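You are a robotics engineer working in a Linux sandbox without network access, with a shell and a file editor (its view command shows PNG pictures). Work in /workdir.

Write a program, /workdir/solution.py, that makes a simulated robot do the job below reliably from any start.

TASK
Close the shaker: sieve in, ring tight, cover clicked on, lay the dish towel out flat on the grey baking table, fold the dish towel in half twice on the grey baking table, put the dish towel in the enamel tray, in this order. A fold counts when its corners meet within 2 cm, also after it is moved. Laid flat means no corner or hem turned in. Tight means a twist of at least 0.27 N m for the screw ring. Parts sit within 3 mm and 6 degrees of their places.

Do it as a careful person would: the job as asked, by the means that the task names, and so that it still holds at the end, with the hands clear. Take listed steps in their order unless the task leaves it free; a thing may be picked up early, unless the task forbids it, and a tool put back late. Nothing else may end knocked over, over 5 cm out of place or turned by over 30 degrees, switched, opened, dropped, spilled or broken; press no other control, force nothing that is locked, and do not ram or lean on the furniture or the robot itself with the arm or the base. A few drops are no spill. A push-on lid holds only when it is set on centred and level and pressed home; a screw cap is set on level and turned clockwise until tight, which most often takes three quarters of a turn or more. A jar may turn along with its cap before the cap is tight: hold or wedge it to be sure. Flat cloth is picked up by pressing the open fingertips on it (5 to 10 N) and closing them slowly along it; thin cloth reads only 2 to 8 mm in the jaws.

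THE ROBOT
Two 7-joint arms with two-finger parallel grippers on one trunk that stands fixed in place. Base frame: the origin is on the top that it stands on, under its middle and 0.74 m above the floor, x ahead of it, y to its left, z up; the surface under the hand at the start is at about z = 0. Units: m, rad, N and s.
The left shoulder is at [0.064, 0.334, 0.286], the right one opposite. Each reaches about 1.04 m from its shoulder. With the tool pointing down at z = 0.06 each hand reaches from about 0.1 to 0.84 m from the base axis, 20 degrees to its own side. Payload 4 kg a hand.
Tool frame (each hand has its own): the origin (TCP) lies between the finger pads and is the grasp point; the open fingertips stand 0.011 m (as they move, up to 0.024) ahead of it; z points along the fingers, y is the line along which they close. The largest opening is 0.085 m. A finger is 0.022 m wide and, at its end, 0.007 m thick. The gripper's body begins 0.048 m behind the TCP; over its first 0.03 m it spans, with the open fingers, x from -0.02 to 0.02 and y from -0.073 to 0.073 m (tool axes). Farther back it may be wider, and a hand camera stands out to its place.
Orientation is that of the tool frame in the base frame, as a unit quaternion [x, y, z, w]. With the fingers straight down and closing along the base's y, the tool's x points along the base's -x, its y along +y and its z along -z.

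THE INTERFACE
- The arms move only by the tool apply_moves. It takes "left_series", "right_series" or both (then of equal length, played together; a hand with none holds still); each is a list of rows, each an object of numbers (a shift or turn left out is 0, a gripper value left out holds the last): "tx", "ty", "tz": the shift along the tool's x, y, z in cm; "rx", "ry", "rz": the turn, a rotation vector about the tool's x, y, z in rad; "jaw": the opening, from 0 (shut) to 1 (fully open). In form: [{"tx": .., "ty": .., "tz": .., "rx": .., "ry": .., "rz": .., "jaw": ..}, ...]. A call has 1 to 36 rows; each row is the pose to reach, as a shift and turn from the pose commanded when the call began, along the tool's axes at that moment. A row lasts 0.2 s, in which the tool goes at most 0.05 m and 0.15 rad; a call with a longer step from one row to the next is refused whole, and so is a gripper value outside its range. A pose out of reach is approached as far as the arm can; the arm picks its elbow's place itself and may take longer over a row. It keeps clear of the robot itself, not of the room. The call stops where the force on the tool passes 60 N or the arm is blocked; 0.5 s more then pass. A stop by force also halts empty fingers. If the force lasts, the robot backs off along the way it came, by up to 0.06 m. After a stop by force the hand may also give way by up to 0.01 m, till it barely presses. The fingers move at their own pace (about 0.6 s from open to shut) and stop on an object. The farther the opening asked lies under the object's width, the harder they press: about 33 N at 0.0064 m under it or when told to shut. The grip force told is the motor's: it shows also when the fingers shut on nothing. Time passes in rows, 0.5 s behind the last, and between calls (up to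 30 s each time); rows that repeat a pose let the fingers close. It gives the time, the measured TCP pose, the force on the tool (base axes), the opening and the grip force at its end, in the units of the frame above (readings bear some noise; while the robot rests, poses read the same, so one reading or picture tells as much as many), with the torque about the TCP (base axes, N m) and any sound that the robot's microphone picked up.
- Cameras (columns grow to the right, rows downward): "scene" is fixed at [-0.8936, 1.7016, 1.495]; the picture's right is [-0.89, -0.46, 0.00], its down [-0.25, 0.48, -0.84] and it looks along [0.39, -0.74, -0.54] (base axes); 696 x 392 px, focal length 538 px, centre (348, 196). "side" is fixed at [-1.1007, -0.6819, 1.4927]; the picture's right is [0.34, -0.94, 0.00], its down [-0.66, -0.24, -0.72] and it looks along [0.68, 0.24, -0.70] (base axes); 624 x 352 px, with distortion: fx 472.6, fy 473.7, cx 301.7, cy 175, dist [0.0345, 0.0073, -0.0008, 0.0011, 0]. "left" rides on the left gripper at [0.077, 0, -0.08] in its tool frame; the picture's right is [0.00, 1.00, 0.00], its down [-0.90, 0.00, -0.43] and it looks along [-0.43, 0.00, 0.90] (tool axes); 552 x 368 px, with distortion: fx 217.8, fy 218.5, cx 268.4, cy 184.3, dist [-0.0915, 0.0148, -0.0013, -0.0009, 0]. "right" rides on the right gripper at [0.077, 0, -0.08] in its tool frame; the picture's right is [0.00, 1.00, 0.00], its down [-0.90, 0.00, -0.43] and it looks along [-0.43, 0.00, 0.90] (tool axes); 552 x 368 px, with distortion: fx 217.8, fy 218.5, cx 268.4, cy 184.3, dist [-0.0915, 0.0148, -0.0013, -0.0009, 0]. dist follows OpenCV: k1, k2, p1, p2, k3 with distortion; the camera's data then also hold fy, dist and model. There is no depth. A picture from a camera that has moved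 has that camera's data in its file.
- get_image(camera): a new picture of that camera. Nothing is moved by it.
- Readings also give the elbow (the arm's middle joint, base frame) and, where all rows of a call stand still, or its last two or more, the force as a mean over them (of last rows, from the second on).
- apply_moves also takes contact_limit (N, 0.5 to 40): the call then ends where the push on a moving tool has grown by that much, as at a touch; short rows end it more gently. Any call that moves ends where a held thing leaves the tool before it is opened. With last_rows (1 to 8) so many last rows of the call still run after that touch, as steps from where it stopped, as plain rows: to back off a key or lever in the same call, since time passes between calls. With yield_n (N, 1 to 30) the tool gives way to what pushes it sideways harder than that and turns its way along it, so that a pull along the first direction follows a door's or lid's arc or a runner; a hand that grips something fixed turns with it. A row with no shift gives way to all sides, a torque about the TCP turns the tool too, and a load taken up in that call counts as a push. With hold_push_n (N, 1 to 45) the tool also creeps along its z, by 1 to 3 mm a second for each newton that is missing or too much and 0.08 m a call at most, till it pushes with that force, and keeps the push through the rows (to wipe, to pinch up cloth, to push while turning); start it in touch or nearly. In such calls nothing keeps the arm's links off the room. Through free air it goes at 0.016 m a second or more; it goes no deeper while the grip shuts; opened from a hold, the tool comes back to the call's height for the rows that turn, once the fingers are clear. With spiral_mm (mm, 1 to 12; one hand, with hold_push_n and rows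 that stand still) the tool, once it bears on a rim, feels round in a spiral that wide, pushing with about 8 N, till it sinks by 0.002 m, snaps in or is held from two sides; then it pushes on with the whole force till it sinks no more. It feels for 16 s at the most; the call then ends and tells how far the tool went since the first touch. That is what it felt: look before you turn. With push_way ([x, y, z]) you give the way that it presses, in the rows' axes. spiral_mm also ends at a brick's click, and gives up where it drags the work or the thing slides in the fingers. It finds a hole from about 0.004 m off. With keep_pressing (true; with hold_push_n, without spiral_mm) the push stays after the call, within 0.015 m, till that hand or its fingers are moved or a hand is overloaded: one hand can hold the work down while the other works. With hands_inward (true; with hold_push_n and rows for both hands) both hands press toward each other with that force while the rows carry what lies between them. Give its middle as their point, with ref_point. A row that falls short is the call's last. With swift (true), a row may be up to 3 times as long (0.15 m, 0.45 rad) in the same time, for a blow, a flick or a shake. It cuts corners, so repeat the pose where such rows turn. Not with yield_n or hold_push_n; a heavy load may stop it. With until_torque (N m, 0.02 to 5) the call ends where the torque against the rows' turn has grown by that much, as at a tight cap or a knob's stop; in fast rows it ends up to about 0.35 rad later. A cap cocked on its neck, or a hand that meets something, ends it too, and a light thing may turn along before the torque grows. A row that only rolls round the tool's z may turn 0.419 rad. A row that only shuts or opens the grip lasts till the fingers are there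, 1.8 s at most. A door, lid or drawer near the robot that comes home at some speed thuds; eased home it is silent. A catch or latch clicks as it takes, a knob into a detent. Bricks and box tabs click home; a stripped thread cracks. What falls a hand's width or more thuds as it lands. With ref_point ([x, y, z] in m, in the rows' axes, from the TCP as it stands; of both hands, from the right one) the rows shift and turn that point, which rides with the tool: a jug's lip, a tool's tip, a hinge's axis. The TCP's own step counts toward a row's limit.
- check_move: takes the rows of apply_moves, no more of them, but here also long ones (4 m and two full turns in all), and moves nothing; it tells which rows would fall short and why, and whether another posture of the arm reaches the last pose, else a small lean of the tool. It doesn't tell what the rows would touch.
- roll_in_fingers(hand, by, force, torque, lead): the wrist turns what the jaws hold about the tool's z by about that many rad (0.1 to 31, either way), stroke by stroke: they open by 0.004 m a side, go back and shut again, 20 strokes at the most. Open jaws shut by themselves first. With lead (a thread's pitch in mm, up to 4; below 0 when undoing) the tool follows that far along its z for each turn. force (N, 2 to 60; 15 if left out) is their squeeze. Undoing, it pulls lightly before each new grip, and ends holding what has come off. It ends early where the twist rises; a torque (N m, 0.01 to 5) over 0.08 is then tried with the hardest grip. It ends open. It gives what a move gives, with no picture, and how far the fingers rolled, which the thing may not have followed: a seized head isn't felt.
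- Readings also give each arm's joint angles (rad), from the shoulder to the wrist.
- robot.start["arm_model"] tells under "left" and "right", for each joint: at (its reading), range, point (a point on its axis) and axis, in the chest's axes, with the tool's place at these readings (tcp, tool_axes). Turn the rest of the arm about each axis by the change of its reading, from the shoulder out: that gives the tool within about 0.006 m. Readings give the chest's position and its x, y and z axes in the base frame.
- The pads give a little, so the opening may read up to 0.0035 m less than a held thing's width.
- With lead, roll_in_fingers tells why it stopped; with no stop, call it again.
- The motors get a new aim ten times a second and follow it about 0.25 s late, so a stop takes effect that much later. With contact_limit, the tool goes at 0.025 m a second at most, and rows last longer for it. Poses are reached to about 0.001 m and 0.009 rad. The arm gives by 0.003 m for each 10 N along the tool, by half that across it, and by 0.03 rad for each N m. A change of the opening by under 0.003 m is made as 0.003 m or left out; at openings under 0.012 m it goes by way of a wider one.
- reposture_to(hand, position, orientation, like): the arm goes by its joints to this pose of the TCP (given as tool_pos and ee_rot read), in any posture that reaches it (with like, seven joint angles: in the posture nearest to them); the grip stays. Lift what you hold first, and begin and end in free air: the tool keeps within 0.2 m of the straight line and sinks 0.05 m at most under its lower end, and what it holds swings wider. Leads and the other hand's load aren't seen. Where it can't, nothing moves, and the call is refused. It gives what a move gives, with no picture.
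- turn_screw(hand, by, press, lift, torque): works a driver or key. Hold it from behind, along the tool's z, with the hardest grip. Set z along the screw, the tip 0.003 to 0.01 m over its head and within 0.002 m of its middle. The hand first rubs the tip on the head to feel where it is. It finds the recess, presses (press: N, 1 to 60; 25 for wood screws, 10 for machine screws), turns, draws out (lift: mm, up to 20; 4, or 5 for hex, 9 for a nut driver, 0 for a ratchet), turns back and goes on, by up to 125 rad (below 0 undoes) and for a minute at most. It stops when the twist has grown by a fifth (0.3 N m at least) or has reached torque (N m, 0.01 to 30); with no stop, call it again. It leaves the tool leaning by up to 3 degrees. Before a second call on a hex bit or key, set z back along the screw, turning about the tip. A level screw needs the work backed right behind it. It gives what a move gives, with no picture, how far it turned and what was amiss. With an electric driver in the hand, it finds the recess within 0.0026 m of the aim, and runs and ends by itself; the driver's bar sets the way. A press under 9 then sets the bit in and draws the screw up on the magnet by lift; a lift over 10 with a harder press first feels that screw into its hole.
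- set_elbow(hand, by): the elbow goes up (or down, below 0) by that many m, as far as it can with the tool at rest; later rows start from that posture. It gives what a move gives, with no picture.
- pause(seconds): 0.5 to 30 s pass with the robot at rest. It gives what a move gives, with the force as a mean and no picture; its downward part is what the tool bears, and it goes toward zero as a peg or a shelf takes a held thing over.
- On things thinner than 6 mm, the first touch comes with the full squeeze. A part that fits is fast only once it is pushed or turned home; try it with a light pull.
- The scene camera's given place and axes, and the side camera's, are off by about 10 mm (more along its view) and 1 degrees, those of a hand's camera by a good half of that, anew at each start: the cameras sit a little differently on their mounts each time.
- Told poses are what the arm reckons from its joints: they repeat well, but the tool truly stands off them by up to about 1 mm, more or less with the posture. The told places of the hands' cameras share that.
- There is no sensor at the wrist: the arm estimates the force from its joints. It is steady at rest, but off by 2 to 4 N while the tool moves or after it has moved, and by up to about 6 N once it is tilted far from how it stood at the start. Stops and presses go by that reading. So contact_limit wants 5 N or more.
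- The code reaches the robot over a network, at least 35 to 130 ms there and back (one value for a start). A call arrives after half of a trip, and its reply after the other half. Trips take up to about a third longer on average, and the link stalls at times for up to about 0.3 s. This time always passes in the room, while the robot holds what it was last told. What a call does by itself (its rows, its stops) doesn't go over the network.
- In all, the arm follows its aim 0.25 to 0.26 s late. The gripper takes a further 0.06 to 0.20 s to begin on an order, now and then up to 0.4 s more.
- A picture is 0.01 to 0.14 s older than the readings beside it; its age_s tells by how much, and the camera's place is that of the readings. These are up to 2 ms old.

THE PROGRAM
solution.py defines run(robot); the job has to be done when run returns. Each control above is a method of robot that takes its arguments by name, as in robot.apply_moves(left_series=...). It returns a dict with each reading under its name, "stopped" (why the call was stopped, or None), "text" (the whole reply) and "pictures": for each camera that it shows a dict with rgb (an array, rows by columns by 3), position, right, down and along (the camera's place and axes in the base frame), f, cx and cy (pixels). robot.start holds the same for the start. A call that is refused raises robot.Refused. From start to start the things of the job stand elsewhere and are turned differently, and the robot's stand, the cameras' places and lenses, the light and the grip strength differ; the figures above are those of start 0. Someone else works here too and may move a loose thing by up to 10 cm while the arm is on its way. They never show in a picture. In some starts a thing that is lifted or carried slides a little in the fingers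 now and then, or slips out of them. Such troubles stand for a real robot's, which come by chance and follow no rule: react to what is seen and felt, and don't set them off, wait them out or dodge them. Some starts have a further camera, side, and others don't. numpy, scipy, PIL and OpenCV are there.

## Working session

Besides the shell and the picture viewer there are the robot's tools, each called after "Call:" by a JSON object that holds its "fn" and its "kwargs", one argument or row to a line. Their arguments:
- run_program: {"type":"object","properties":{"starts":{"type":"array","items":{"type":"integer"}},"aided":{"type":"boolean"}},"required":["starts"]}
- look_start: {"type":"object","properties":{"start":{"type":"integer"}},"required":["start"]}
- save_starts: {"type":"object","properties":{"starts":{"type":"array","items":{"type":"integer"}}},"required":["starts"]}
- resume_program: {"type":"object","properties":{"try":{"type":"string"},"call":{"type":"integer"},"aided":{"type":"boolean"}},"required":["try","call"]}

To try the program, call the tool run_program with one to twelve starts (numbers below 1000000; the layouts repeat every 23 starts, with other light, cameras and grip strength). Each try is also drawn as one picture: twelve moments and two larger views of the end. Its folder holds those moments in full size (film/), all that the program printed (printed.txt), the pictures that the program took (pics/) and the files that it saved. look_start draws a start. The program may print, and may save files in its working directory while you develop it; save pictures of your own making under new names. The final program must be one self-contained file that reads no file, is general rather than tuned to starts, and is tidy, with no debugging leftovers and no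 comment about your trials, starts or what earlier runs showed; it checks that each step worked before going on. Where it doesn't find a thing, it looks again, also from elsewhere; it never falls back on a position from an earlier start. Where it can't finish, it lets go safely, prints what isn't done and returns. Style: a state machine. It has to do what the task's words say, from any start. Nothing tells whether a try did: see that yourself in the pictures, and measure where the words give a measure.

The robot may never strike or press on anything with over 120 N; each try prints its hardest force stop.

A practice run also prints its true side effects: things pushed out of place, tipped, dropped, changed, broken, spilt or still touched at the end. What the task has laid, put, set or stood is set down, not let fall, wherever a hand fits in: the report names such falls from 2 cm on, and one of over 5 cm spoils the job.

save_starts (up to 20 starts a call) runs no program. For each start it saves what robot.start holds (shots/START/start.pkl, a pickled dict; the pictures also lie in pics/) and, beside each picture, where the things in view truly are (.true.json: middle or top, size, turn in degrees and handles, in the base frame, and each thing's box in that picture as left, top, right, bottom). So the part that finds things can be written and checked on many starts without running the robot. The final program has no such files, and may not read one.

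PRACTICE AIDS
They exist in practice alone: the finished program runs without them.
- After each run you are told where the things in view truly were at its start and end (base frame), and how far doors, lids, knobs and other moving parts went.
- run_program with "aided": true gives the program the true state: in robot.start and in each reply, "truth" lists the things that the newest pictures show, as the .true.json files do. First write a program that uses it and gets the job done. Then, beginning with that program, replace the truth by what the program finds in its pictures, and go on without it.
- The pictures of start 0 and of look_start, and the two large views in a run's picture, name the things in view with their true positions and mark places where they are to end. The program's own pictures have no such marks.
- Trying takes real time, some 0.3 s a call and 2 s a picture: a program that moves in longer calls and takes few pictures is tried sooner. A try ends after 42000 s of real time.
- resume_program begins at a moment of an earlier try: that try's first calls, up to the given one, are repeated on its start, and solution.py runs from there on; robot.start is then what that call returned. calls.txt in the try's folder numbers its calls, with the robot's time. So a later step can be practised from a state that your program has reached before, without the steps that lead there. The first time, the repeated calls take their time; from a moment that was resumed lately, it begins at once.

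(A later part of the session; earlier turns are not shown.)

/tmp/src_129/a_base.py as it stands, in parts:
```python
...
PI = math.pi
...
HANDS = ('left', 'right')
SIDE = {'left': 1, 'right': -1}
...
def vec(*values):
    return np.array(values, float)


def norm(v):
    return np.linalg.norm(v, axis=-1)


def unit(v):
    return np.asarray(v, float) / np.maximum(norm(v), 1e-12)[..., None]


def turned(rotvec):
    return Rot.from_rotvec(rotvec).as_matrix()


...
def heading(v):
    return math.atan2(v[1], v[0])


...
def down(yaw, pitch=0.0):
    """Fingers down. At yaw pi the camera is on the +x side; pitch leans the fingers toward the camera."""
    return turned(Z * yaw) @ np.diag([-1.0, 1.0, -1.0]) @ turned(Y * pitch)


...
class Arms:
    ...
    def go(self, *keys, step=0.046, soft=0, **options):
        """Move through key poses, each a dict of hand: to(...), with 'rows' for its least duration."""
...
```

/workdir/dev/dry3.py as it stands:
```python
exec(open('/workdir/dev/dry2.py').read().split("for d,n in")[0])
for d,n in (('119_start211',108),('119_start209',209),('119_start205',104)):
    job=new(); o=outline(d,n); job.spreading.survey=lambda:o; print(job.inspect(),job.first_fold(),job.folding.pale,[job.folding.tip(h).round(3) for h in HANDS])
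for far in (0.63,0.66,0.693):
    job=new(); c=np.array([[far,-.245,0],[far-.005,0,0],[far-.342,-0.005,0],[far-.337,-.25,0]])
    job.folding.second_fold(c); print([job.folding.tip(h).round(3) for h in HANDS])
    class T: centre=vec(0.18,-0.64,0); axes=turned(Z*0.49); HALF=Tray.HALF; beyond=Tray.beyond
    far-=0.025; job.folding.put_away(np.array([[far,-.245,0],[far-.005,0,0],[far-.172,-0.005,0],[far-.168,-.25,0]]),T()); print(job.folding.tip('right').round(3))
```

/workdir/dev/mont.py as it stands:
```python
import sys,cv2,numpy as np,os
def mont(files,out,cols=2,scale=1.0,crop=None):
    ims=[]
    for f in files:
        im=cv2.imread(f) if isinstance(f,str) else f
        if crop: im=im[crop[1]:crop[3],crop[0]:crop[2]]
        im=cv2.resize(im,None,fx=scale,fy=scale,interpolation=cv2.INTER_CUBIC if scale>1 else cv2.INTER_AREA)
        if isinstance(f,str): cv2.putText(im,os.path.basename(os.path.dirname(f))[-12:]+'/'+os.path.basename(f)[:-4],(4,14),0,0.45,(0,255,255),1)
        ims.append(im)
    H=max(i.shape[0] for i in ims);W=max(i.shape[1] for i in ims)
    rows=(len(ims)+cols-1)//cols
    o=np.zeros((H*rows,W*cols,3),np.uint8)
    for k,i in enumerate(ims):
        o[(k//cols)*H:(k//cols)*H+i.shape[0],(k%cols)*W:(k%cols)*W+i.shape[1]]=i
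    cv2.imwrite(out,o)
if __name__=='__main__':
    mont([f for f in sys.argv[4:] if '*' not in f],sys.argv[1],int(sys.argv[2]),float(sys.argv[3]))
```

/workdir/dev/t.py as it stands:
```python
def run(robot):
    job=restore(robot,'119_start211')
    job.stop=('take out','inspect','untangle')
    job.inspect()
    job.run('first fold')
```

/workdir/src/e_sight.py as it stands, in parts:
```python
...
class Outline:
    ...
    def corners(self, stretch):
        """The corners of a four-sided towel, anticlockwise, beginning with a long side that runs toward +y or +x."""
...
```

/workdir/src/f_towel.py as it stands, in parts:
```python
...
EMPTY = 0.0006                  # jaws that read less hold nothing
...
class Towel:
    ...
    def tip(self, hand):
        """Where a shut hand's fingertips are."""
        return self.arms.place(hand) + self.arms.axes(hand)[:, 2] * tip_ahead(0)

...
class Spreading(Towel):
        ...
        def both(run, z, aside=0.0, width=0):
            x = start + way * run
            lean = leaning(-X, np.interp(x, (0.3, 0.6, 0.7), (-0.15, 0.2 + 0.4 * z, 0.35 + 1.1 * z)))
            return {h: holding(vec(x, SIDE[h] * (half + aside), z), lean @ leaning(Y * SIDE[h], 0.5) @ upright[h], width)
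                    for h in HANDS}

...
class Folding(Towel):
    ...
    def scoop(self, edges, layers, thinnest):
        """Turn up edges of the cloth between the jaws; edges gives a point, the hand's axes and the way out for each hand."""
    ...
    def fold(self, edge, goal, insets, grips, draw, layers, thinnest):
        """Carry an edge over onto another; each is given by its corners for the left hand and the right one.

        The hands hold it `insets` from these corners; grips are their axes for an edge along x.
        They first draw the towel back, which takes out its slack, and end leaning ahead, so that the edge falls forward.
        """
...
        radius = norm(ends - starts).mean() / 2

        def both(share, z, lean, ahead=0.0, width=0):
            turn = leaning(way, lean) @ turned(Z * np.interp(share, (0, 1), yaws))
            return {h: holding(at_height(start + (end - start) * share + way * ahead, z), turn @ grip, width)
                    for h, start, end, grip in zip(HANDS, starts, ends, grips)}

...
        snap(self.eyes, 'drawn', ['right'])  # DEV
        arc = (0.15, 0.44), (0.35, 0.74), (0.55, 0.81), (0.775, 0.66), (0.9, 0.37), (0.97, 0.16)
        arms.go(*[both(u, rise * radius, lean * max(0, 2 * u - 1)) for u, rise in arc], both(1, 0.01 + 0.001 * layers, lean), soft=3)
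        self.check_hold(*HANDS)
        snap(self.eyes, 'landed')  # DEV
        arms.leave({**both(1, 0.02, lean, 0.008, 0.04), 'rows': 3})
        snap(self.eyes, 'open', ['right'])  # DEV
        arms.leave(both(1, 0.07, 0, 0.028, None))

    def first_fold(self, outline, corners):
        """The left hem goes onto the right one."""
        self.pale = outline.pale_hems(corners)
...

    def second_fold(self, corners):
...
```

```bash
cd /workdir; grep -v " pic " runs/130_start211/log.txt | cut -c1-170 | head -90
```

```text
1 apply t=180.2(0) l [0.49, 0.1795, 0.2803] F[0.4, -0.2, 1.1] w0.0853 g0 r [0.4891, -0.1796, 0.279] F[-0.2, 0.6, -1.3] w0.0853 g0
GAPS survey (334 -257 3) (324 230 1) (663 245 1) (678 -247 4) 01:487 32:492 03:344 12:339 02:600 13:594 1.0
RECT [[677, -252], [666, 242], [325, 231], [342, -259]] sides [494, 342, 490, 335] bulge 5 skew 1 blunt [4, 2, 7, 3]
STATE first fold call 3 t 180.2
4 apply t=184.2(2) l [0.5996, 0.2333, 0.0877] F[0.8, 0.5, 3.8] w0.0464 g0 r [0.3593, 0.2219, 0.0853] F[-0.3, -1.0, -0.7] w0.0464 g0
5 apply t=185.0(0) l [0.6315, 0.2311, 0.0876] F[0.0, -1.2, 3.1] w0.0464 g0 r [0.3592, 0.2231, 0.0853] F[-0.1, -0.2, -1.5] w0.0464 g0
6 apply t=186.0(1) l [0.632, 0.2311, 0.0277] F[1.5, 1.6, 2.1] w0.0464 g0 r [0.3602, 0.2223, 0.0244] F[-0.7, -0.6, -1.3] w0.0464 g0
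7 apply t=188.0(5) l [0.6341, 0.2093, 0.0273] F[-0.1, 2.7, 8.0] w0.0023 g25 r [0.3606, 0.2037, 0.0257] F[-0.7, 2.1, 7.3] w0.0023 g23
GAPS shut (335 -252 4) (327 206 2) (666 212 2) (679 -241 4) 01:458 32:453 03:344 12:339 02:569 13:568 0.95
10 apply t=189.8(5) l [0.6335, 0.2044, 0.038] F[-0.6, 1.2, 2.1] w0.0023 g26 r [0.36, 0.1959, 0.0352] F[-0.1, 0.4, -1.4] w0.0023 g23
GAPS lifted (335 -252 4) (326 200 12) (665 208 12) (679 -241 4) 01:452 32:449 03:344 12:339 02:566 13:564 0.94
13 apply t=191.9(6) l [0.6248, 0.2175, 0.0378] F[-0.3, 1.9, 1.8] w0.0023 g26 r [0.361, 0.2095, 0.0397] F[-0.4, -1.7, -1.2] w0.0023 g23
GAPS drawn (333 -250 4) (327 214 17) (656 222 13) (678 -237 4) 01:464 32:459 03:345 12:329 02:572 13:571 0.96
15 apply t=196.5(17) l [0.6378, -0.1649, 0.1044] F[-0.2, 1.7, 3.8] w0.0023 g25 r [0.3747, -0.1905, 0.0809] F[0.0, 1.6, 0.1] w0.0023 g24
    | left hand out of reach, approached as far as the arm can: row 15 (row 15: joint 4 at its end (1 is at the shoulder); short by 0.032 m and 0.017 rad)
FAILED first fold a pose was out of reach
16 apply t=197.3(3) l [0.6378, -0.165, 0.1041] F[-0.2, 1.7, 3.7] w0.0023 g25 r [0.375, -0.1904, 0.0899] F[0.0, 0.3, -1.2] w0.0023 g23
17 apply t=198.9(6) l [0.6016, -0.1646, 0.0906] F[-0.9, 0.8, 3.7] w0.0023 g26 r [0.3386, -0.1902, 0.09] F[0.6, 0.6, -2.3] w0.0023 g24
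18 apply t=199.9(4) l [0.6022, -0.1645, 0.0403] F[1.2, 1.1, 2.8] w0.0023 g26 r [0.3386, -0.1901, 0.0405] F[-0.4, -0.9, -0.7] w0.0023 g24
19 apply t=201.4(4) l [0.6019, -0.1644, 0.0395] F[1.3, 1.7, 2.3] w0.0403 g0 r [0.3384, -0.1901, 0.0406] F[-0.4, -1.0, -1.4] w0.0403 g0
20 apply t=202.5(1) l [0.6019, -0.1641, 0.1001] F[1.1, 0.2, 3.1] w0.0403 g0 r [0.3385, -0.1904, 0.1005] F[-0.1, 0.2, -0.7] w0.0403 g0
STATE inspect call 20 t 202.5
```

```bash
cd /workdir; cat > /tmp/ed.py <<'EOF'
p='src/f_towel.py'; s=open(p).read()
def rep(a,b):
    global s
    assert s.count(a)==1,(s.count(a),a)
    s=s.replace(a,b)
def cut(a,b,new):
    global s
    i=s.index(a); j=s.index(b,i); s=s[:i]+new+s[j:]
cut("        arms, spans = self.arms, vec(","        def both(share","""        arms, lines = self.arms, [unit(left - right) for left, right in (edge, goal)]
        way, yaws, lean = unit((goal - edge).sum(axis=0)), [heading(line) for line in lines], 0.15
        self.scoop({h: (corner - lines[0] * SIDE[h] * inset, turned(Z * yaws[0]) @ grip, -way)
                    for h, corner, inset, grip in zip(HANDS, edge, insets, grips)}, layers, thinnest)
        spans = vec(*[(self.tip(h) - edge[1]) @ lines[0] for h in HANDS])[:, None]
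        starts, ends = edge[1] + spans * lines[0] + way * (self.DEPTH - draw), goal[1] + spans * lines[1] - way * (self.DEPTH + draw)
        radius = norm(ends - starts).mean() / 2

""")
rep("""        pitches = np.interp(corners[:, 0].max(), (0.64, 0.695), (0, 0.4)), np.interp(corners[:, 0].min(), (0.28, 0.33), (-0.16, 0))
        self.fold(corners[[1, 2]], corners[[0, 3]], (0.035, 0.035), [down(PI, pitch) for pitch in pitches], 0.01, 1, EMPTY)
""","""        draw = max(0.01, -0.19 - corners[0, 1])         # the left hand reaches no farther to the right
        grips = down(PI, np.interp(corners[:, 0].max(), (0.56, 0.695), (0, 0.42))), down(PI)
        self.fold(corners[[1, 2]], corners[[0, 3]], (0.04, 0.035), grips, draw, 1, EMPTY)
""")
rep("arms.go(both(0, 0.016, 0), step=0.01)","arms.go(both(0, 0.016, 0), step=0.012)")
open(p,'w').write(s)
EOF
python3 /tmp/ed.py; python3 dev/build.py dev/t.py; cd /tmp/dry; python3 /workdir/dev/dry3.py 2>&1 | tail -9
```

```text
inspect corners inspect half [ True  True] [array([ 0.65 , -0.186,  0.07 ]), array([ 0.375, -0.193,  0.07 ])]
inspect corners inspect half [ True  True] [array([ 0.647, -0.185,  0.07 ]), array([ 0.379, -0.185,  0.07 ])]
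inspect corners inspect half [ True  True] [array([ 0.643, -0.186,  0.07 ]), array([ 0.369, -0.195,  0.07 ])]
[array([ 0.616, -0.051,  0.07 ]), array([ 0.619, -0.216,  0.07 ])]
[ 0.154 -0.722  0.076]
[array([ 0.626, -0.048,  0.07 ]), array([ 0.629, -0.213,  0.07 ])]
[ 0.154 -0.722  0.076]
[array([ 0.626, -0.049,  0.07 ]), array([ 0.629, -0.214,  0.07 ])]
[ 0.154 -0.722  0.076]
```

Call:
{"fn": "resume_program", "kwargs": {
  "try": "119_start211",
  "call": 106,
  "aided": true
}}

```text
start 211: the program ran to its end; ended at 272 s after 71 calls; force stops 0; side effects: none; picture: runs/131_start211/film.png
truly, at the start (base frame, m): sieve top middle [0.263, 0.229, 0.018], turned -85.0 degrees; screw ring middle [0.047, 0.229, 0.02], turned -90.0 degrees; dust cover middle [0.08, 0.115, 0.019], turned -90.0 degrees; dish towel middle [0.193, -0.237, 0.025], its own corners [[0.267, -0.345, 0.001], [0.157, -0.23, 0.001], [0.082, -0.209, 0.013], [0.257, -0.311, 0.041]], 16% lying open; grey baking table top [0.33, -0.23, 0.0], turned 90.0 degrees; towel tray top [0.133, -0.55, 0.004], turned -100.0 degrees; shaker can middle [0.195, 0.125, 0.055], turned -90.0 degrees
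truly, at the end (base frame, m): sieve top middle [0.263, 0.229, 0.018], turned -85.0 degrees; screw ring middle [0.047, 0.229, 0.02], turned -90.0 degrees; dust cover middle [0.08, 0.115, 0.019], turned -90.0 degrees; dish towel middle [0.554, -0.073, 0.005], its own corners [[0.482, -0.122, 0.013], [0.649, -0.162, 0.005], [0.653, -0.174, 0.005], [0.648, -0.178, 0.001]], 26% lying open; grey baking table top [0.33, -0.23, 0.0], turned 90.0 degrees; towel tray top [0.133, -0.55, 0.004], turned -100.0 degrees; shaker can middle [0.195, 0.125, 0.055], turned -90.0 degrees; small drying board middle [0.135, 0.16, 0.006], turned -90.0 degrees
truly, parts that move: pink mailer left inner wall turns from 90 (shut) to 0 (open) degrees: 0 at the start, 0 to 0 on the way, 0 at the end; pink mailer left outer wall turns from 90 (shut) to 0 (open) degrees: 0 at the start, 0 to 0 on the way, 0 at the end; pink mailer front wall turns from 90 (shut) to 0 (open) degrees: 0 at the start, 0 to 0 on the way, 0 at the end; pink mailer left front ear turns from 90 (shut) to 0 (open) degrees: -0 at the start, -0 to -0 on the way, -0 at the end; pink mailer right outer wall turns from 90 (shut) to 0 (open) degrees: -0 at the start, -0 to -0 on the way, -0 at the end; pink mailer right front ear turns from 90 (shut) to 0 (open) degrees: -0 at the start, -0 to -0 on the way, -0 at the end
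put away, at 255 s: the right fingers did not get the right layers (2.3 mm)
inspect quarter, at 271 s: the corners lie 38 mm apart
```

```bash
cd /workdir; grep -v " pic " runs/131_start211/log.txt | cut -c1-170 | tail -n +8 | head -90
```

```text
7 apply t=188.8(7) l [0.6292, 0.2112, 0.0269] F[-1.2, 5.4, 8.6] w0.0023 g29 r [0.3613, 0.2032, 0.0253] F[-0.9, 1.5, 8.0] w0.0023 g31
GAPS shut (336 -251 4) (328 207 1) (661 222 2) (680 -239 4) 01:458 32:461 03:344 12:333 02:573 13:568 0.95
10 apply t=190.0(4) l [0.6279, 0.2045, 0.037] F[-1.1, 0.9, 1.3] w0.0023 g29 r [0.3604, 0.1955, 0.0345] F[-0.6, 0.1, -0.6] w0.0023 g31
GAPS lifted (336 -251 4) (327 200 11) (661 215 13) (680 -239 4) 01:451 32:454 03:344 12:334 02:568 13:563 0.94
13 apply t=192.5(8) l [0.6252, 0.2695, 0.0382] F[0.8, -0.5, 2.4] w0.0023 g29 r [0.3585, 0.2612, 0.0397] F[-0.5, -0.9, -1.3] w0.0023 g31
GAPS drawn (330 -198 4) (324 266 16) (659 280 14) (674 -187 4) 01:464 32:467 03:344 12:335 02:580 13:572 0.96
15 apply t=196.9(16) l [0.6452, -0.1612, 0.0348] F[-0.8, -0.5, 3.7] w0.0023 g29 r [0.3758, -0.1674, 0.035] F[-0.3, 0.4, 0.1] w0.0023 g31
GAPS landed (330 -197 4) (343 -160 12) (679 -149 12) (674 -190 4) 01:40 32:42 03:344 12:336 02:352 13:332 0.51
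18 apply t=198.8(5) l [0.6444, -0.1693, 0.0428] F[-0.4, 1.3, 3.8] w0.0403 g0 r [0.3764, -0.1749, 0.0435] F[0.1, 0.9, -3.5] w0.0403 g0
GAPS open (329 -197 3) (346 -175 20) (680 -184 15) (675 -190 1) 01:32 32:16 03:346 12:334 02:351 13:329 0.51
20 apply t=200.0(2) l [0.6438, -0.1856, 0.0914] F[1.0, 1.3, 2.2] w0.0403 g0 r [0.3774, -0.1913, 0.0945] F[-0.4, -0.8, -1.6] w0.0403 g0
STATE inspect half call 20 t 200.0
21 apply t=200.8(0) l [0.6015, -0.1849, 0.092] F[0.4, 0.6, 0.8] w0.0403 g0
22 apply t=204.4(2) l [0.4891, 0.1791, 0.2805] F[0.0, 0.3, 1.0] w0.0853 g0 r [0.4888, -0.1801, 0.2798] F[0.4, -0.2, -1.3] w0.0853 g0
GAPS survey (329 -197 2) (347 -178 21) (681 -187 12) (675 -190 1) 01:32 32:12 03:346 12:334 02:352 13:328 0.51
RECT [[334, -198], [684, -191], [675, 48], [331, 40]] sides [350, 239, 344, 238] bulge 8 skew -1 blunt [4, 4, 2, 4]
STATE second fold call 24 t 204.4
25 apply t=208.3(2) l [0.4153, 0.0876, 0.2804] F[-0.9, 0.7, 1.0] w0.0464 g0
26 apply t=211.7(2) l [0.3399, -0.0052, 0.086] F[0.5, 0.2, 3.6] w0.0464 g0 r [0.3433, -0.1626, 0.0865] F[0.5, 0.3, -2.1] w0.0464 g0
27 apply t=212.8(1) l [0.3415, -0.0038, 0.0263] F[0.2, 0.2, 2.8] w0.0464 g0 r [0.3434, -0.1623, 0.0257] F[-0.3, 0.5, -0.8] w0.0464 g0
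28 apply t=214.8(7) l [0.3617, -0.0062, 0.0258] F[0.1, -3.0, 5.9] w0.0067 g29 r [0.3654, -0.1607, 0.0263] F[-1.2, 1.2, 7.7] w0.0020 g20
GAPS shut (363 -181 13) (360 -176 21) (675 -189 12) (669 -192 1) 01:9 32:12 03:306 12:315 02:312 13:310 0.47
31 apply t=216.1(5) l [0.3673, -0.0055, 0.0399] F[0.8, -1.8, 1.0] w0.0067 g29 r [0.3703, -0.1607, 0.0386] F[-1.1, 2.9, -1.2] w0.0020 g19
GAPS lifted (349 -192 6) (365 -176 35) (675 -189 12) (669 -192 1) 01:36 32:12 03:320 12:311 02:326 13:306 0.47
34 apply t=218.3(10) l [0.316, -0.0065, 0.0388] F[0.4, -2.4, 1.8] w0.0067 g29 r [0.3181, -0.1621, 0.0398] F[0.0, 3.1, -1.5] w0.0020 g20
GAPS drawn (297 -194 6) (313 -177 36) (641 -178 12) (636 -182 1) 01:38 32:12 03:339 12:328 02:344 13:324 0.49
36 apply t=221.9(18) l [0.5993, -0.0005, 0.0361] F[1.2, -2.5, 0.7] w0.0067 g29 r [0.6044, -0.1567, 0.0375] F[-0.8, 2.3, -0.3] w0.0020 g20
GAPS landed (477 -118 12) (599 -172 34) (647 -179 11) (641 -183 1) 01:135 32:12 03:176 12:53 02:180 13:54 0.26
39 apply t=223.8(6) l [0.6048, 0.0001, 0.0444] F[1.1, 0.7, 1.6] w0.0397 g0 r [0.6123, -0.156, 0.0433] F[-0.6, -0.2, -2.1] w0.0400 g0
GAPS open (476 -119 12) (639 -178 22) (647 -181 7) (641 -182 1) 01:173 32:8 03:176 12:17 02:181 13:21 0.26
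41 apply t=225.0(2) l [0.6226, 0.0002, 0.0933] F[-0.7, 0.1, 0.3] w0.0397 g0 r [0.628, -0.155, 0.0939] F[-0.9, 0.1, -2.4] w0.0400 g0
STATE find tray call 41 t 225.0
42 apply t=225.9(1) l [0.6012, 0.0002, 0.0937] F[1.5, 1.1, 0.6] w0.0397 g0 r [0.6004, -0.1554, 0.0942] F[-0.4, -0.1, -0.9] w0.0400 g0
43 apply t=229.3(2) l [0.5565, 0.0891, 0.2808] F[-1.5, 0.3, 2.4] w0.0853 g0
44 apply t=233.4(2) l [0.4897, 0.1797, 0.2801] F[1.0, -0.2, 2.7] w0.0853 g0 r [0.1979, -0.6301, 0.3075] F[-0.3, 0.3, -2.0] w0.0853 g0
TRAY [0.134, -0.551, 0.0] -10 0.7313
STATE inspect quarter call 45 t 233.4
46 apply t=237.6(2) l [0.4897, 0.1804, 0.2794] F[0.4, 0.1, 2.4] w0.0853 g0 r [0.4885, -0.1785, 0.2782] F[-1.3, -0.1, -1.9] w0.0853 g0
GAPS survey (476 -119 12) (647 -185 1) (647 -181 3) (641 -182 1) 01:183 32:6 03:176 12:4 02:182 13:6 0.26
RECT [[649, -193], [635, 60], [461, 49], [472, -201]] sides [253, 174, 251, 178] bulge 9 skew -1 blunt [9, 9, 8, 2]
49 apply t=240.5(1) r [0.5936, -0.1407, 0.0645] F[0.3, 0.8, -0.6] w0.0853 g0
51 apply t=243.0(1) r [0.4869, -0.1789, 0.2773] F[-0.4, -0.2, -1.2] w0.0853 g0
STAGGER right 16 [[649, -173], [645, -188], [646, -188]] [649, -193, 0] [[-0.999, -0.047, 0.0], [-0.057, 0.998, 0.0]]
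STATE put away call 51 t 243.0
52 apply t=246.5(2) r [0.6009, -0.1846, 0.0887] F[0.0, -0.2, -0.8] w0.0461 g0
53 apply t=247.3(0) r [0.6232, -0.1864, 0.0891] F[-0.9, 0.6, -0.4] w0.0461 g0
54 apply t=248.3(1) r [0.6244, -0.185, 0.0288] F[-0.1, 0.7, -0.7] w0.0461 g0
55 apply t=250.8(11) r [0.6248, -0.1654, 0.0264] F[-0.5, -0.8, 5.1] w0.0023 g24
GAPS shut (482 -122 13) (640 -161 10) (645 -161 3) (640 -167 1) 01:162 32:8 03:164 12:8 02:167 13:10 0.26
57 apply t=252.0(5) r [0.6226, -0.1576, 0.0369] F[0.3, -0.3, -0.6] w0.0023 g25
GAPS lifted (483 -122 13) (638 -155 21) (652 -172 8) (647 -177 1) 01:158 32:9 03:173 12:25 02:176 13:31 0.26
59 apply t=253.5(4) r [0.6229, -0.1566, 0.0372] F[-0.1, -0.6, -2.2] w0.0499 g0
60 apply t=254.6(2) r [0.6226, -0.1566, 0.0971] F[-0.5, -0.1, -1.7] w0.0499 g0
FAILED put away the right fingers did not get the right layers (2.3 mm)
61 apply t=256.0(0) l [0.4897, 0.1803, 0.2793] F[0.2, 0.2, 2.3] w0.0397 g0 r [0.6226, -0.1566, 0.0971] F[-0.7, 0.9, -1.4] w0.0400 g0
STATE find tray call 61 t 256.0
62 apply t=256.8(0) r [0.6003, -0.1577, 0.0981] F[0.0, 0.4, -0.8] w0.0400 g0
63 apply t=261.0(2) l [0.4904, 0.1799, 0.2808] F[1.2, -0.4, 2.1] w0.0853 g0 r [0.2002, -0.6305, 0.3082] F[0.1, 0.6, 0.0] w0.0853 g0
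TRAY [0.134, -0.551, 0.0] -10 0.73
STATE inspect quarter call 64 t 261.0
65 apply t=265.4(2) l [0.4903, 0.1803, 0.2797] F[1.4, -0.2, 2.2] w0.0853 g0 r [0.492, -0.1801, 0.2777] F[-0.2, -0.7, -0.3] w0.0853 g0
GAPS survey (482 -122 13) (649 -162 5) (653 -174 5) (648 -178 1) 01:171 32:7 03:175 12:12 02:178 13:16 0.26
RECT [[655, -174], [635, 63], [465, 45], [483, -204]] sides [238, 171, 250, 176] bulge 9 skew -15 blunt [4, 11, 5, 1]
68 apply t=268.2(1) r [0.5951, -0.1274, 0.0648] F[-0.2, -0.2, -0.8] w0.0853 g0
70 apply t=270.8(1) r [0.4919, -0.1799, 0.278] F[0.7, 1.0, -1.1] w0.0853 g0
STAGGER right 38 [[644, -141], [648, -179], [653, -174]] [655, -174, 0] [[-0.985, -0.172, 0.0], [-0.084, 0.996, 0.0]]
FAILED inspect quarter the corners lie 38 mm apart
71 apply t=272.2(0) l [0.4903, 0.1802, 0.2798] F[1.3, -0.3, 2.4] w0.0397 g0 r [0.4921, -0.1803, 0.2781] F[0.3, 0.7, -0.8] w0.0409 g0
STATE inspect call 71 t 272.2
```

```bash
cd /workdir/runs/131_start211; ls p*.png | tr '\n' ' '; python3 ../../dev/mont.py ../../v/a.png 4 0.75 p009rshut.png p012rlifted.png p016llanded.png p017rlanded.png p019ropen.png p030rshut.png p033rlifted.png p035rdrawn.png p038rlanded.png p050r.png p056rshut.png p058rlifted.png
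```

```text
p002l.png p003map.png p003r.png p008lshut.png p009rshut.png p011llifted.png p012rlifted.png p014rdrawn.png p016llanded.png p017rlanded.png p019ropen.png p023l.png p024map.png p024r.png p029lshut.png p030rshut.png p032llifted.png p033rlifted.png p035rdrawn.png p037llanded.png p038rlanded.png p040ropen.png p045r.png p047l.png p048map.png p048r.png p050r.png p056rshut.png p058rlifted.png p064r.png p066l.png p067map.png p067r.png p069r.png 
```

View /workdir/v/a.png

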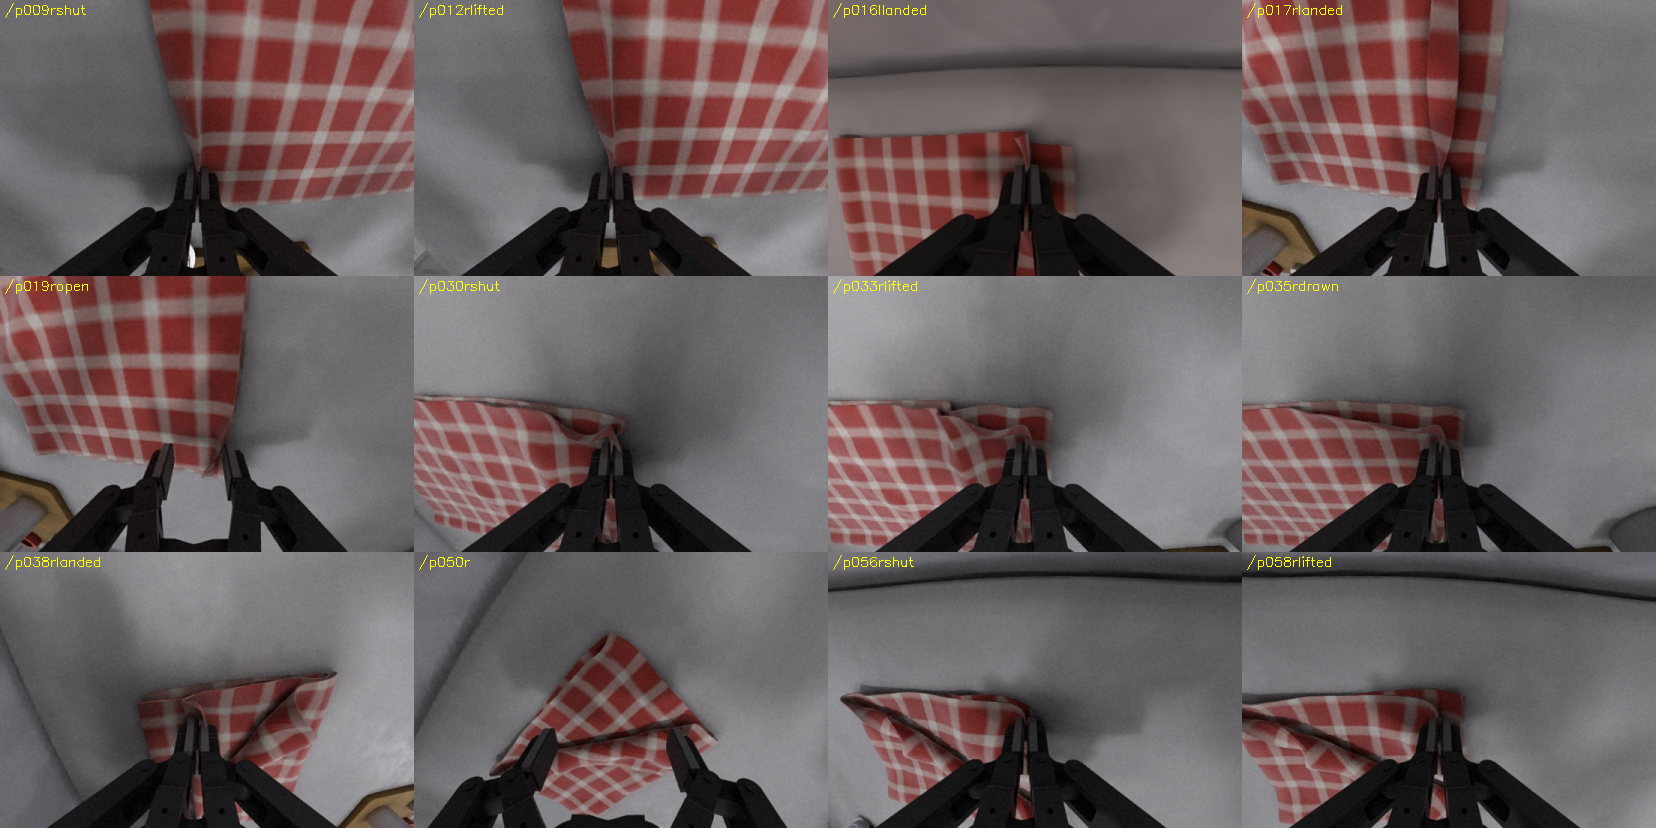

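```bash
cd /workdir; cat dev/first.py | head -30; python3 dev/first.py runs/113_* runs/118_* runs/119_* 2>&1 | cut -c1-190 | head -70
```

```text
"per first fold: corners (far-right, far-left, near-left, near-right) by stage"
import sys,re,numpy as np
def cs(l): return np.array([[int(v) for v in p.split()] for p in re.findall(r'\(([-\d ]+)\)',l)])
for d in sys.argv[1:]:
    L=open(d+'/log.txt').read().split('\n'); on=False
    for i,l in enumerate(L):
        if l.startswith('GAPS') and '(' in l: c=cs(l); tag=l.split()[1]
        if l.startswith('STATE first fold'): order=[np.argmax(c@w_) for w_ in((1,-1,0),(1,1,0),(-1,1,0),(-1,-1,0))]; on=True; out=[d[5:].replace('start',''),''.join(map(str,order)),'z',c[order,2].tolist()]
        if on and l.startswith('PALE'): out.append(''.join('TF'['False' in w] for w in l.split()[1:] if 'True' in w or 'False' in w))
        if on and l.startswith('GAPS') and '(' in l:
            q=c[order]
            if tag=='apex': out+=['| apex z',q[:,2].tolist(),'y',(q[:,1]-q[:,1].min()).tolist(),'dx',[int(q[1,0]-q[0,0]),int(q[2,0]-q[3,0])]]
            if tag=='landed': out+=['| lower short',[int(q[1,1]-q[0,1]),int(q[2,1]-q[3,1])],'dx',[int(q[1,0]-q[0,0]),int(q[2,0]-q[3,0])],'z',q[:,2].tolist()]; print(*[str(o).replace(', ',' ') for o in out]); on=False
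        if l.startswith('FAILED'): on=False
113_200 0123 z [5 4 6 1] | apex z [33 30 29 33] y [0 39 28 24] dx [-2 -1] | lower short [3 5] dx [0 1] z [12 8 1 2]
113_201 3210 z [1 1 6 3] | apex z [28 36 31 32] y [5 39 42 0] dx [0 5] | lower short [9 1] dx [-1 0] z [8 6 1 7]
113_202 3210 z [6 5 1 1] | apex z [31 32 33 26] y [0 44 30 21] dx [1 6] | lower short [3 7] dx [-2 5] z [9 2 5 8]
113_204 0123 z [5 2 4 1] | apex z [31 27 29 32] y [0 13 31 14] dx [4 2] | lower short [-1 2] dx [5 2] z [7 1 1 3]
113_205 3210 z [1 1 1 1] | apex z [30 26 33 34] y [0 26 15 9] dx [4 0] | lower short [2 10] dx [2 0] z [3 3 16 16]
113_206 0123 z [1 3 3 1] | apex z [30 30 26 33] y [7 27 36 0] dx [0 8] | lower short [1 -3] dx [2 0] z [9 9 1 3]
113_207 0123 z [11 9 9 1] | apex z [33 33 33 29] y [0 62 45 37] dx [0 -1] | lower short [16 11] dx [-10 0] z [15 1 1 1]
113_209 3210 z [5 2 9 1] | apex z [33 30 30 29] y [0 22 33 1] dx [-6 -5] | lower short [3 7] dx [-7 -6] z [8 1 8 9]
113_209 2301 z [4 1 1 7] | apex z [32 27 32 37] y [9 18 40 0] dx [1 -6] | lower short [2 7] dx [2 -2] z [5 3 1 8]
119_200 3210 z [4 16 1 16]  | apex z [30 35 32 33] y [2 30 9 0] dx [3 5] | lower short [7 3] dx [4 -4] z [8 1 13 19]
119_201 3210 z [5 1 8 1]  | apex z [34 28 33 27] y [12 40 46 0] dx [-12 4] | lower short [-4 23] dx [-8 8] z [7 6 1 3]
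119_201 0123 z [8 4 8 3]  | apex z [30 32 30 34] y [0 29 33 0] dx [-7 -8] | lower short [2 0] dx [1 -8] z [11 1 1 7]
119_202 3210 z [7 1 2 14]  | apex z [30 25 31 33] y [0 19 42 7] dx [6 1] | lower short [-1 2] dx [0 -7] z [15 5 1 13]
119_202 0123 z [2 4 5 1]  | apex z [33 34 30 29] y [0 23 26 11] dx [-4 5] | lower short [9 7] dx [4 2] z [2 1 1 2]
119_203 0123 z [3 4 1 1]  | apex z [30 32 29 29] y [0 32 18 14] dx [-12 -4] | lower short [15 3] dx [-19 -3] z [2 1 1 2]
119_204 3210 z [1 1 1 1]  | apex z [34 32 40 28] y [1 18 0 0] dx [-3 6] | lower short [1 9] dx [-1 1] z [2 1 9 10]
119_205 3210 z [4 1 1 1]  | apex z [30 25 30 34] y [0 32 33 28] dx [3 -2] | lower short [-2 5] dx [-4 -5] z [6 1 3 3]
119_205 1032 z [7 1 3 1]  | apex z [28 29 31 31] y [0 24 32 25] dx [0 -1] | lower short [1 1] dx [-3 -4] z [10 5 1 3]
119_206 3210 z [1 1 5 8]  | apex z [32 27 34 28] y [0 17 17 4] dx [-1 2] | lower short [0 8] dx [0 -9] z [3 1 1 14]
119_207 3210 z [5 7 1 2]  | apex z [32 27 32 30] y [0 31 23 22] dx [3 7] | lower short [-1 20] dx [-3 -3] z [8 1 16 18]
119_208 0123 z [3 1 1 1]  | apex z [34 29 28 29] y [0 10 40 27] dx [4 0] | lower short [-2 4] dx [3 1] z [5 2 1 2]
119_208 3210 z [8 7 6 1]  | apex z [34 33 30 31] y [0 51 47 31] dx [1 -2] | lower short [-2 3] dx [-3 -7] z [10 1 1 2]
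119_209 3210 z [9 14 2 3]  | apex z [32 31 29 29] y [0 50 48 20] dx [4 -1] | lower short [-2 5] dx [-3 -8] z [16 1 1 5]
119_210 3210 z [9 1 11 6]  | apex z [34 30 30 28] y [0 36 17 0] dx [-8 -1] | lower short [-2 6] dx [-3 -6] z [15 6 5 9]
119_211 3210 z [4 1 1 3]  | apex z [33 26 40 30] y [0 32 10 9] dx [0 1] | lower short [-2 22] dx [-6 0] z [5 2 16 19]
119_211 2301 z [4 1 1 1]  | apex z [30 27 29 37] y [0 27 15 12] dx [9 3] | lower short [0 -1] dx [13 7] z [6 2 5 4]
```

```bash
cd /workdir; for d in runs/12[0-6]_*; do echo "== $d"; awk '/STATE put away/{on=1} on' $d/log.txt | grep -E "GAPS|STAGGER|FAILED|r \[.* w0\.00" | cut -c1-150 | head -8; grep -B8 "STATE put away" $d/log.txt | grep "GAPS survey" | head -1 | cut -c1-140; done
```

```text
== runs/120_start205
35 apply t=369.7(11) r [0.3137, -0.0511, 0.0264] F[-1.5, 0.1, 8.0] w0.0036 g38
GAPS shut (296 -38 1) (317 -50 12) (309 -47 30) (306 -38 17) 01:26 32:16 03:18 12:19 02:33 13:17 0.25
37 apply t=376.1(20) r [0.1286, -0.7342, 0.0392] F[-0.4, 2.9, 3.7] w0.0036 g38
GAPS towed (217 -478 2) (130 -736 25) (123 -732 43) (116 -728 31) 01:273 32:14 03:271 12:19 02:273 13:17 0.31
GAPS survey (218 -478 2) (122 -770 15) (110 -775 24) (97 -746 18) 01:307 32:32 03:294 12:15 02:316 13:34 0.33
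FAILED inspect tray the towel does not lie folded inside the tray
GAPS survey (300 -34 2) (303 -59 2) (297 -60 12) (300 -43 8) 01:25 32:17 03:10 12:11 02:28 13:17 0.27
== runs/121_start205
35 apply t=362.3(2) r [0.3628, 0.008, 0.0646] F[0.0, 0.8, 0.4] w0.0000 g30
36 apply t=363.2(1) r [0.344, -0.0097, 0.0305] F[0.9, 1.9, 0.7] w0.0000 g30
37 apply t=364.6(4) r [0.3443, -0.0093, 0.0279] F[-1.0, -1.0, 5.9] w0.0000 g31
38 apply t=365.3(2) r [0.343, -0.0103, 0.0602] F[-0.8, 1.8, -0.5] w0.0000 g31
40 apply t=366.2(0) r [0.329, -0.0184, 0.0648] F[-0.4, 0.2, 0.3] w0.0000 g30
41 apply t=367.1(1) r [0.309, -0.036, 0.0304] F[0.2, 0.6, 1.6] w0.0000 g31
42 apply t=368.5(5) r [0.3097, -0.036, 0.0283] F[0.1, 1.2, 5.4] w0.0000 g30
43 apply t=369.2(2) r [0.3089, -0.0367, 0.0614] F[-1.0, 1.6, -1.1] w0.0000 g30
GAPS survey (306 -43 1) (305 -62 3) (302 -64 9) (307 -57 9) 01:19 32:8 03:16 12:7 02:22 13:8 0.26
== runs/122_start205
35 apply t=362.4(2) r [0.3267, -0.1235, 0.0636] F[0.5, 0.3, 0.9] w0.0000 g30
36 apply t=363.3(0) r [0.3098, -0.1409, 0.0314] F[2.1, 2.3, 0.9] w0.0000 g30
37 apply t=364.7(1) r [0.3104, -0.141, 0.0262] F[-0.8, 1.1, 0.9] w0.0000 g30
38 apply t=365.4(0) r [0.3101, -0.1407, 0.0613] F[-0.8, 1.9, -0.6] w0.0000 g31
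40 apply t=366.5(0) r [0.3288, -0.0844, 0.0631] F[-1.5, -1.1, 1.9] w0.0000 g31
41 apply t=367.4(2) r [0.3109, -0.1011, 0.0312] F[1.7, 2.1, 1.9] w0.0000 g30
42 apply t=368.8(4) r [0.3111, -0.1011, 0.028] F[-2.2, 0.8, 6.0] w0.0000 g30
43 apply t=369.5(3) r [0.3111, -0.1012, 0.0621] F[-1.0, 1.3, -0.9] w0.0000 g30
GAPS survey (302 -91 1) (303 -111 2) (307 -114 15) (305 -98 11) 01:20 32:16 03:12 12:13 02:27 13:15 0.27
== runs/123_start205
GAPS survey (307 -97 8) (539 -39 1) (476 -224 3) (309 -103 8) 01:239 32:206 03:6 12:195 02:211 13:238 0.35
== runs/124_start205
== runs/125_start205
GAPS survey (306 -74 1) (313 -94 3) (307 -89 8) (308 -85 9) 01:21 32:4 03:13 12:9 02:16 13:11 0.26
== runs/126_start205
```

```bash
cd /workdir; ls; wc -l src/*.py; cat dev/t.py; ls runs | tail -5
```

```text
__pycache__
dev
pics
runs
shots
solution.py
src
start0
v
   279 src/a_base.py
   160 src/b_view.py
   189 src/c_parts.py
   443 src/d_shaker.py
   252 src/e_sight.py
   533 src/f_towel.py
   205 src/z_main.py
  2061 total
def run(robot):
    job=restore(robot,'119_start211')
    job.stop=('take out','inspect','untangle')
    job.inspect()
    job.run('first fold')
127_start205
128_start205
129_start205
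130_start211
131_start211
```

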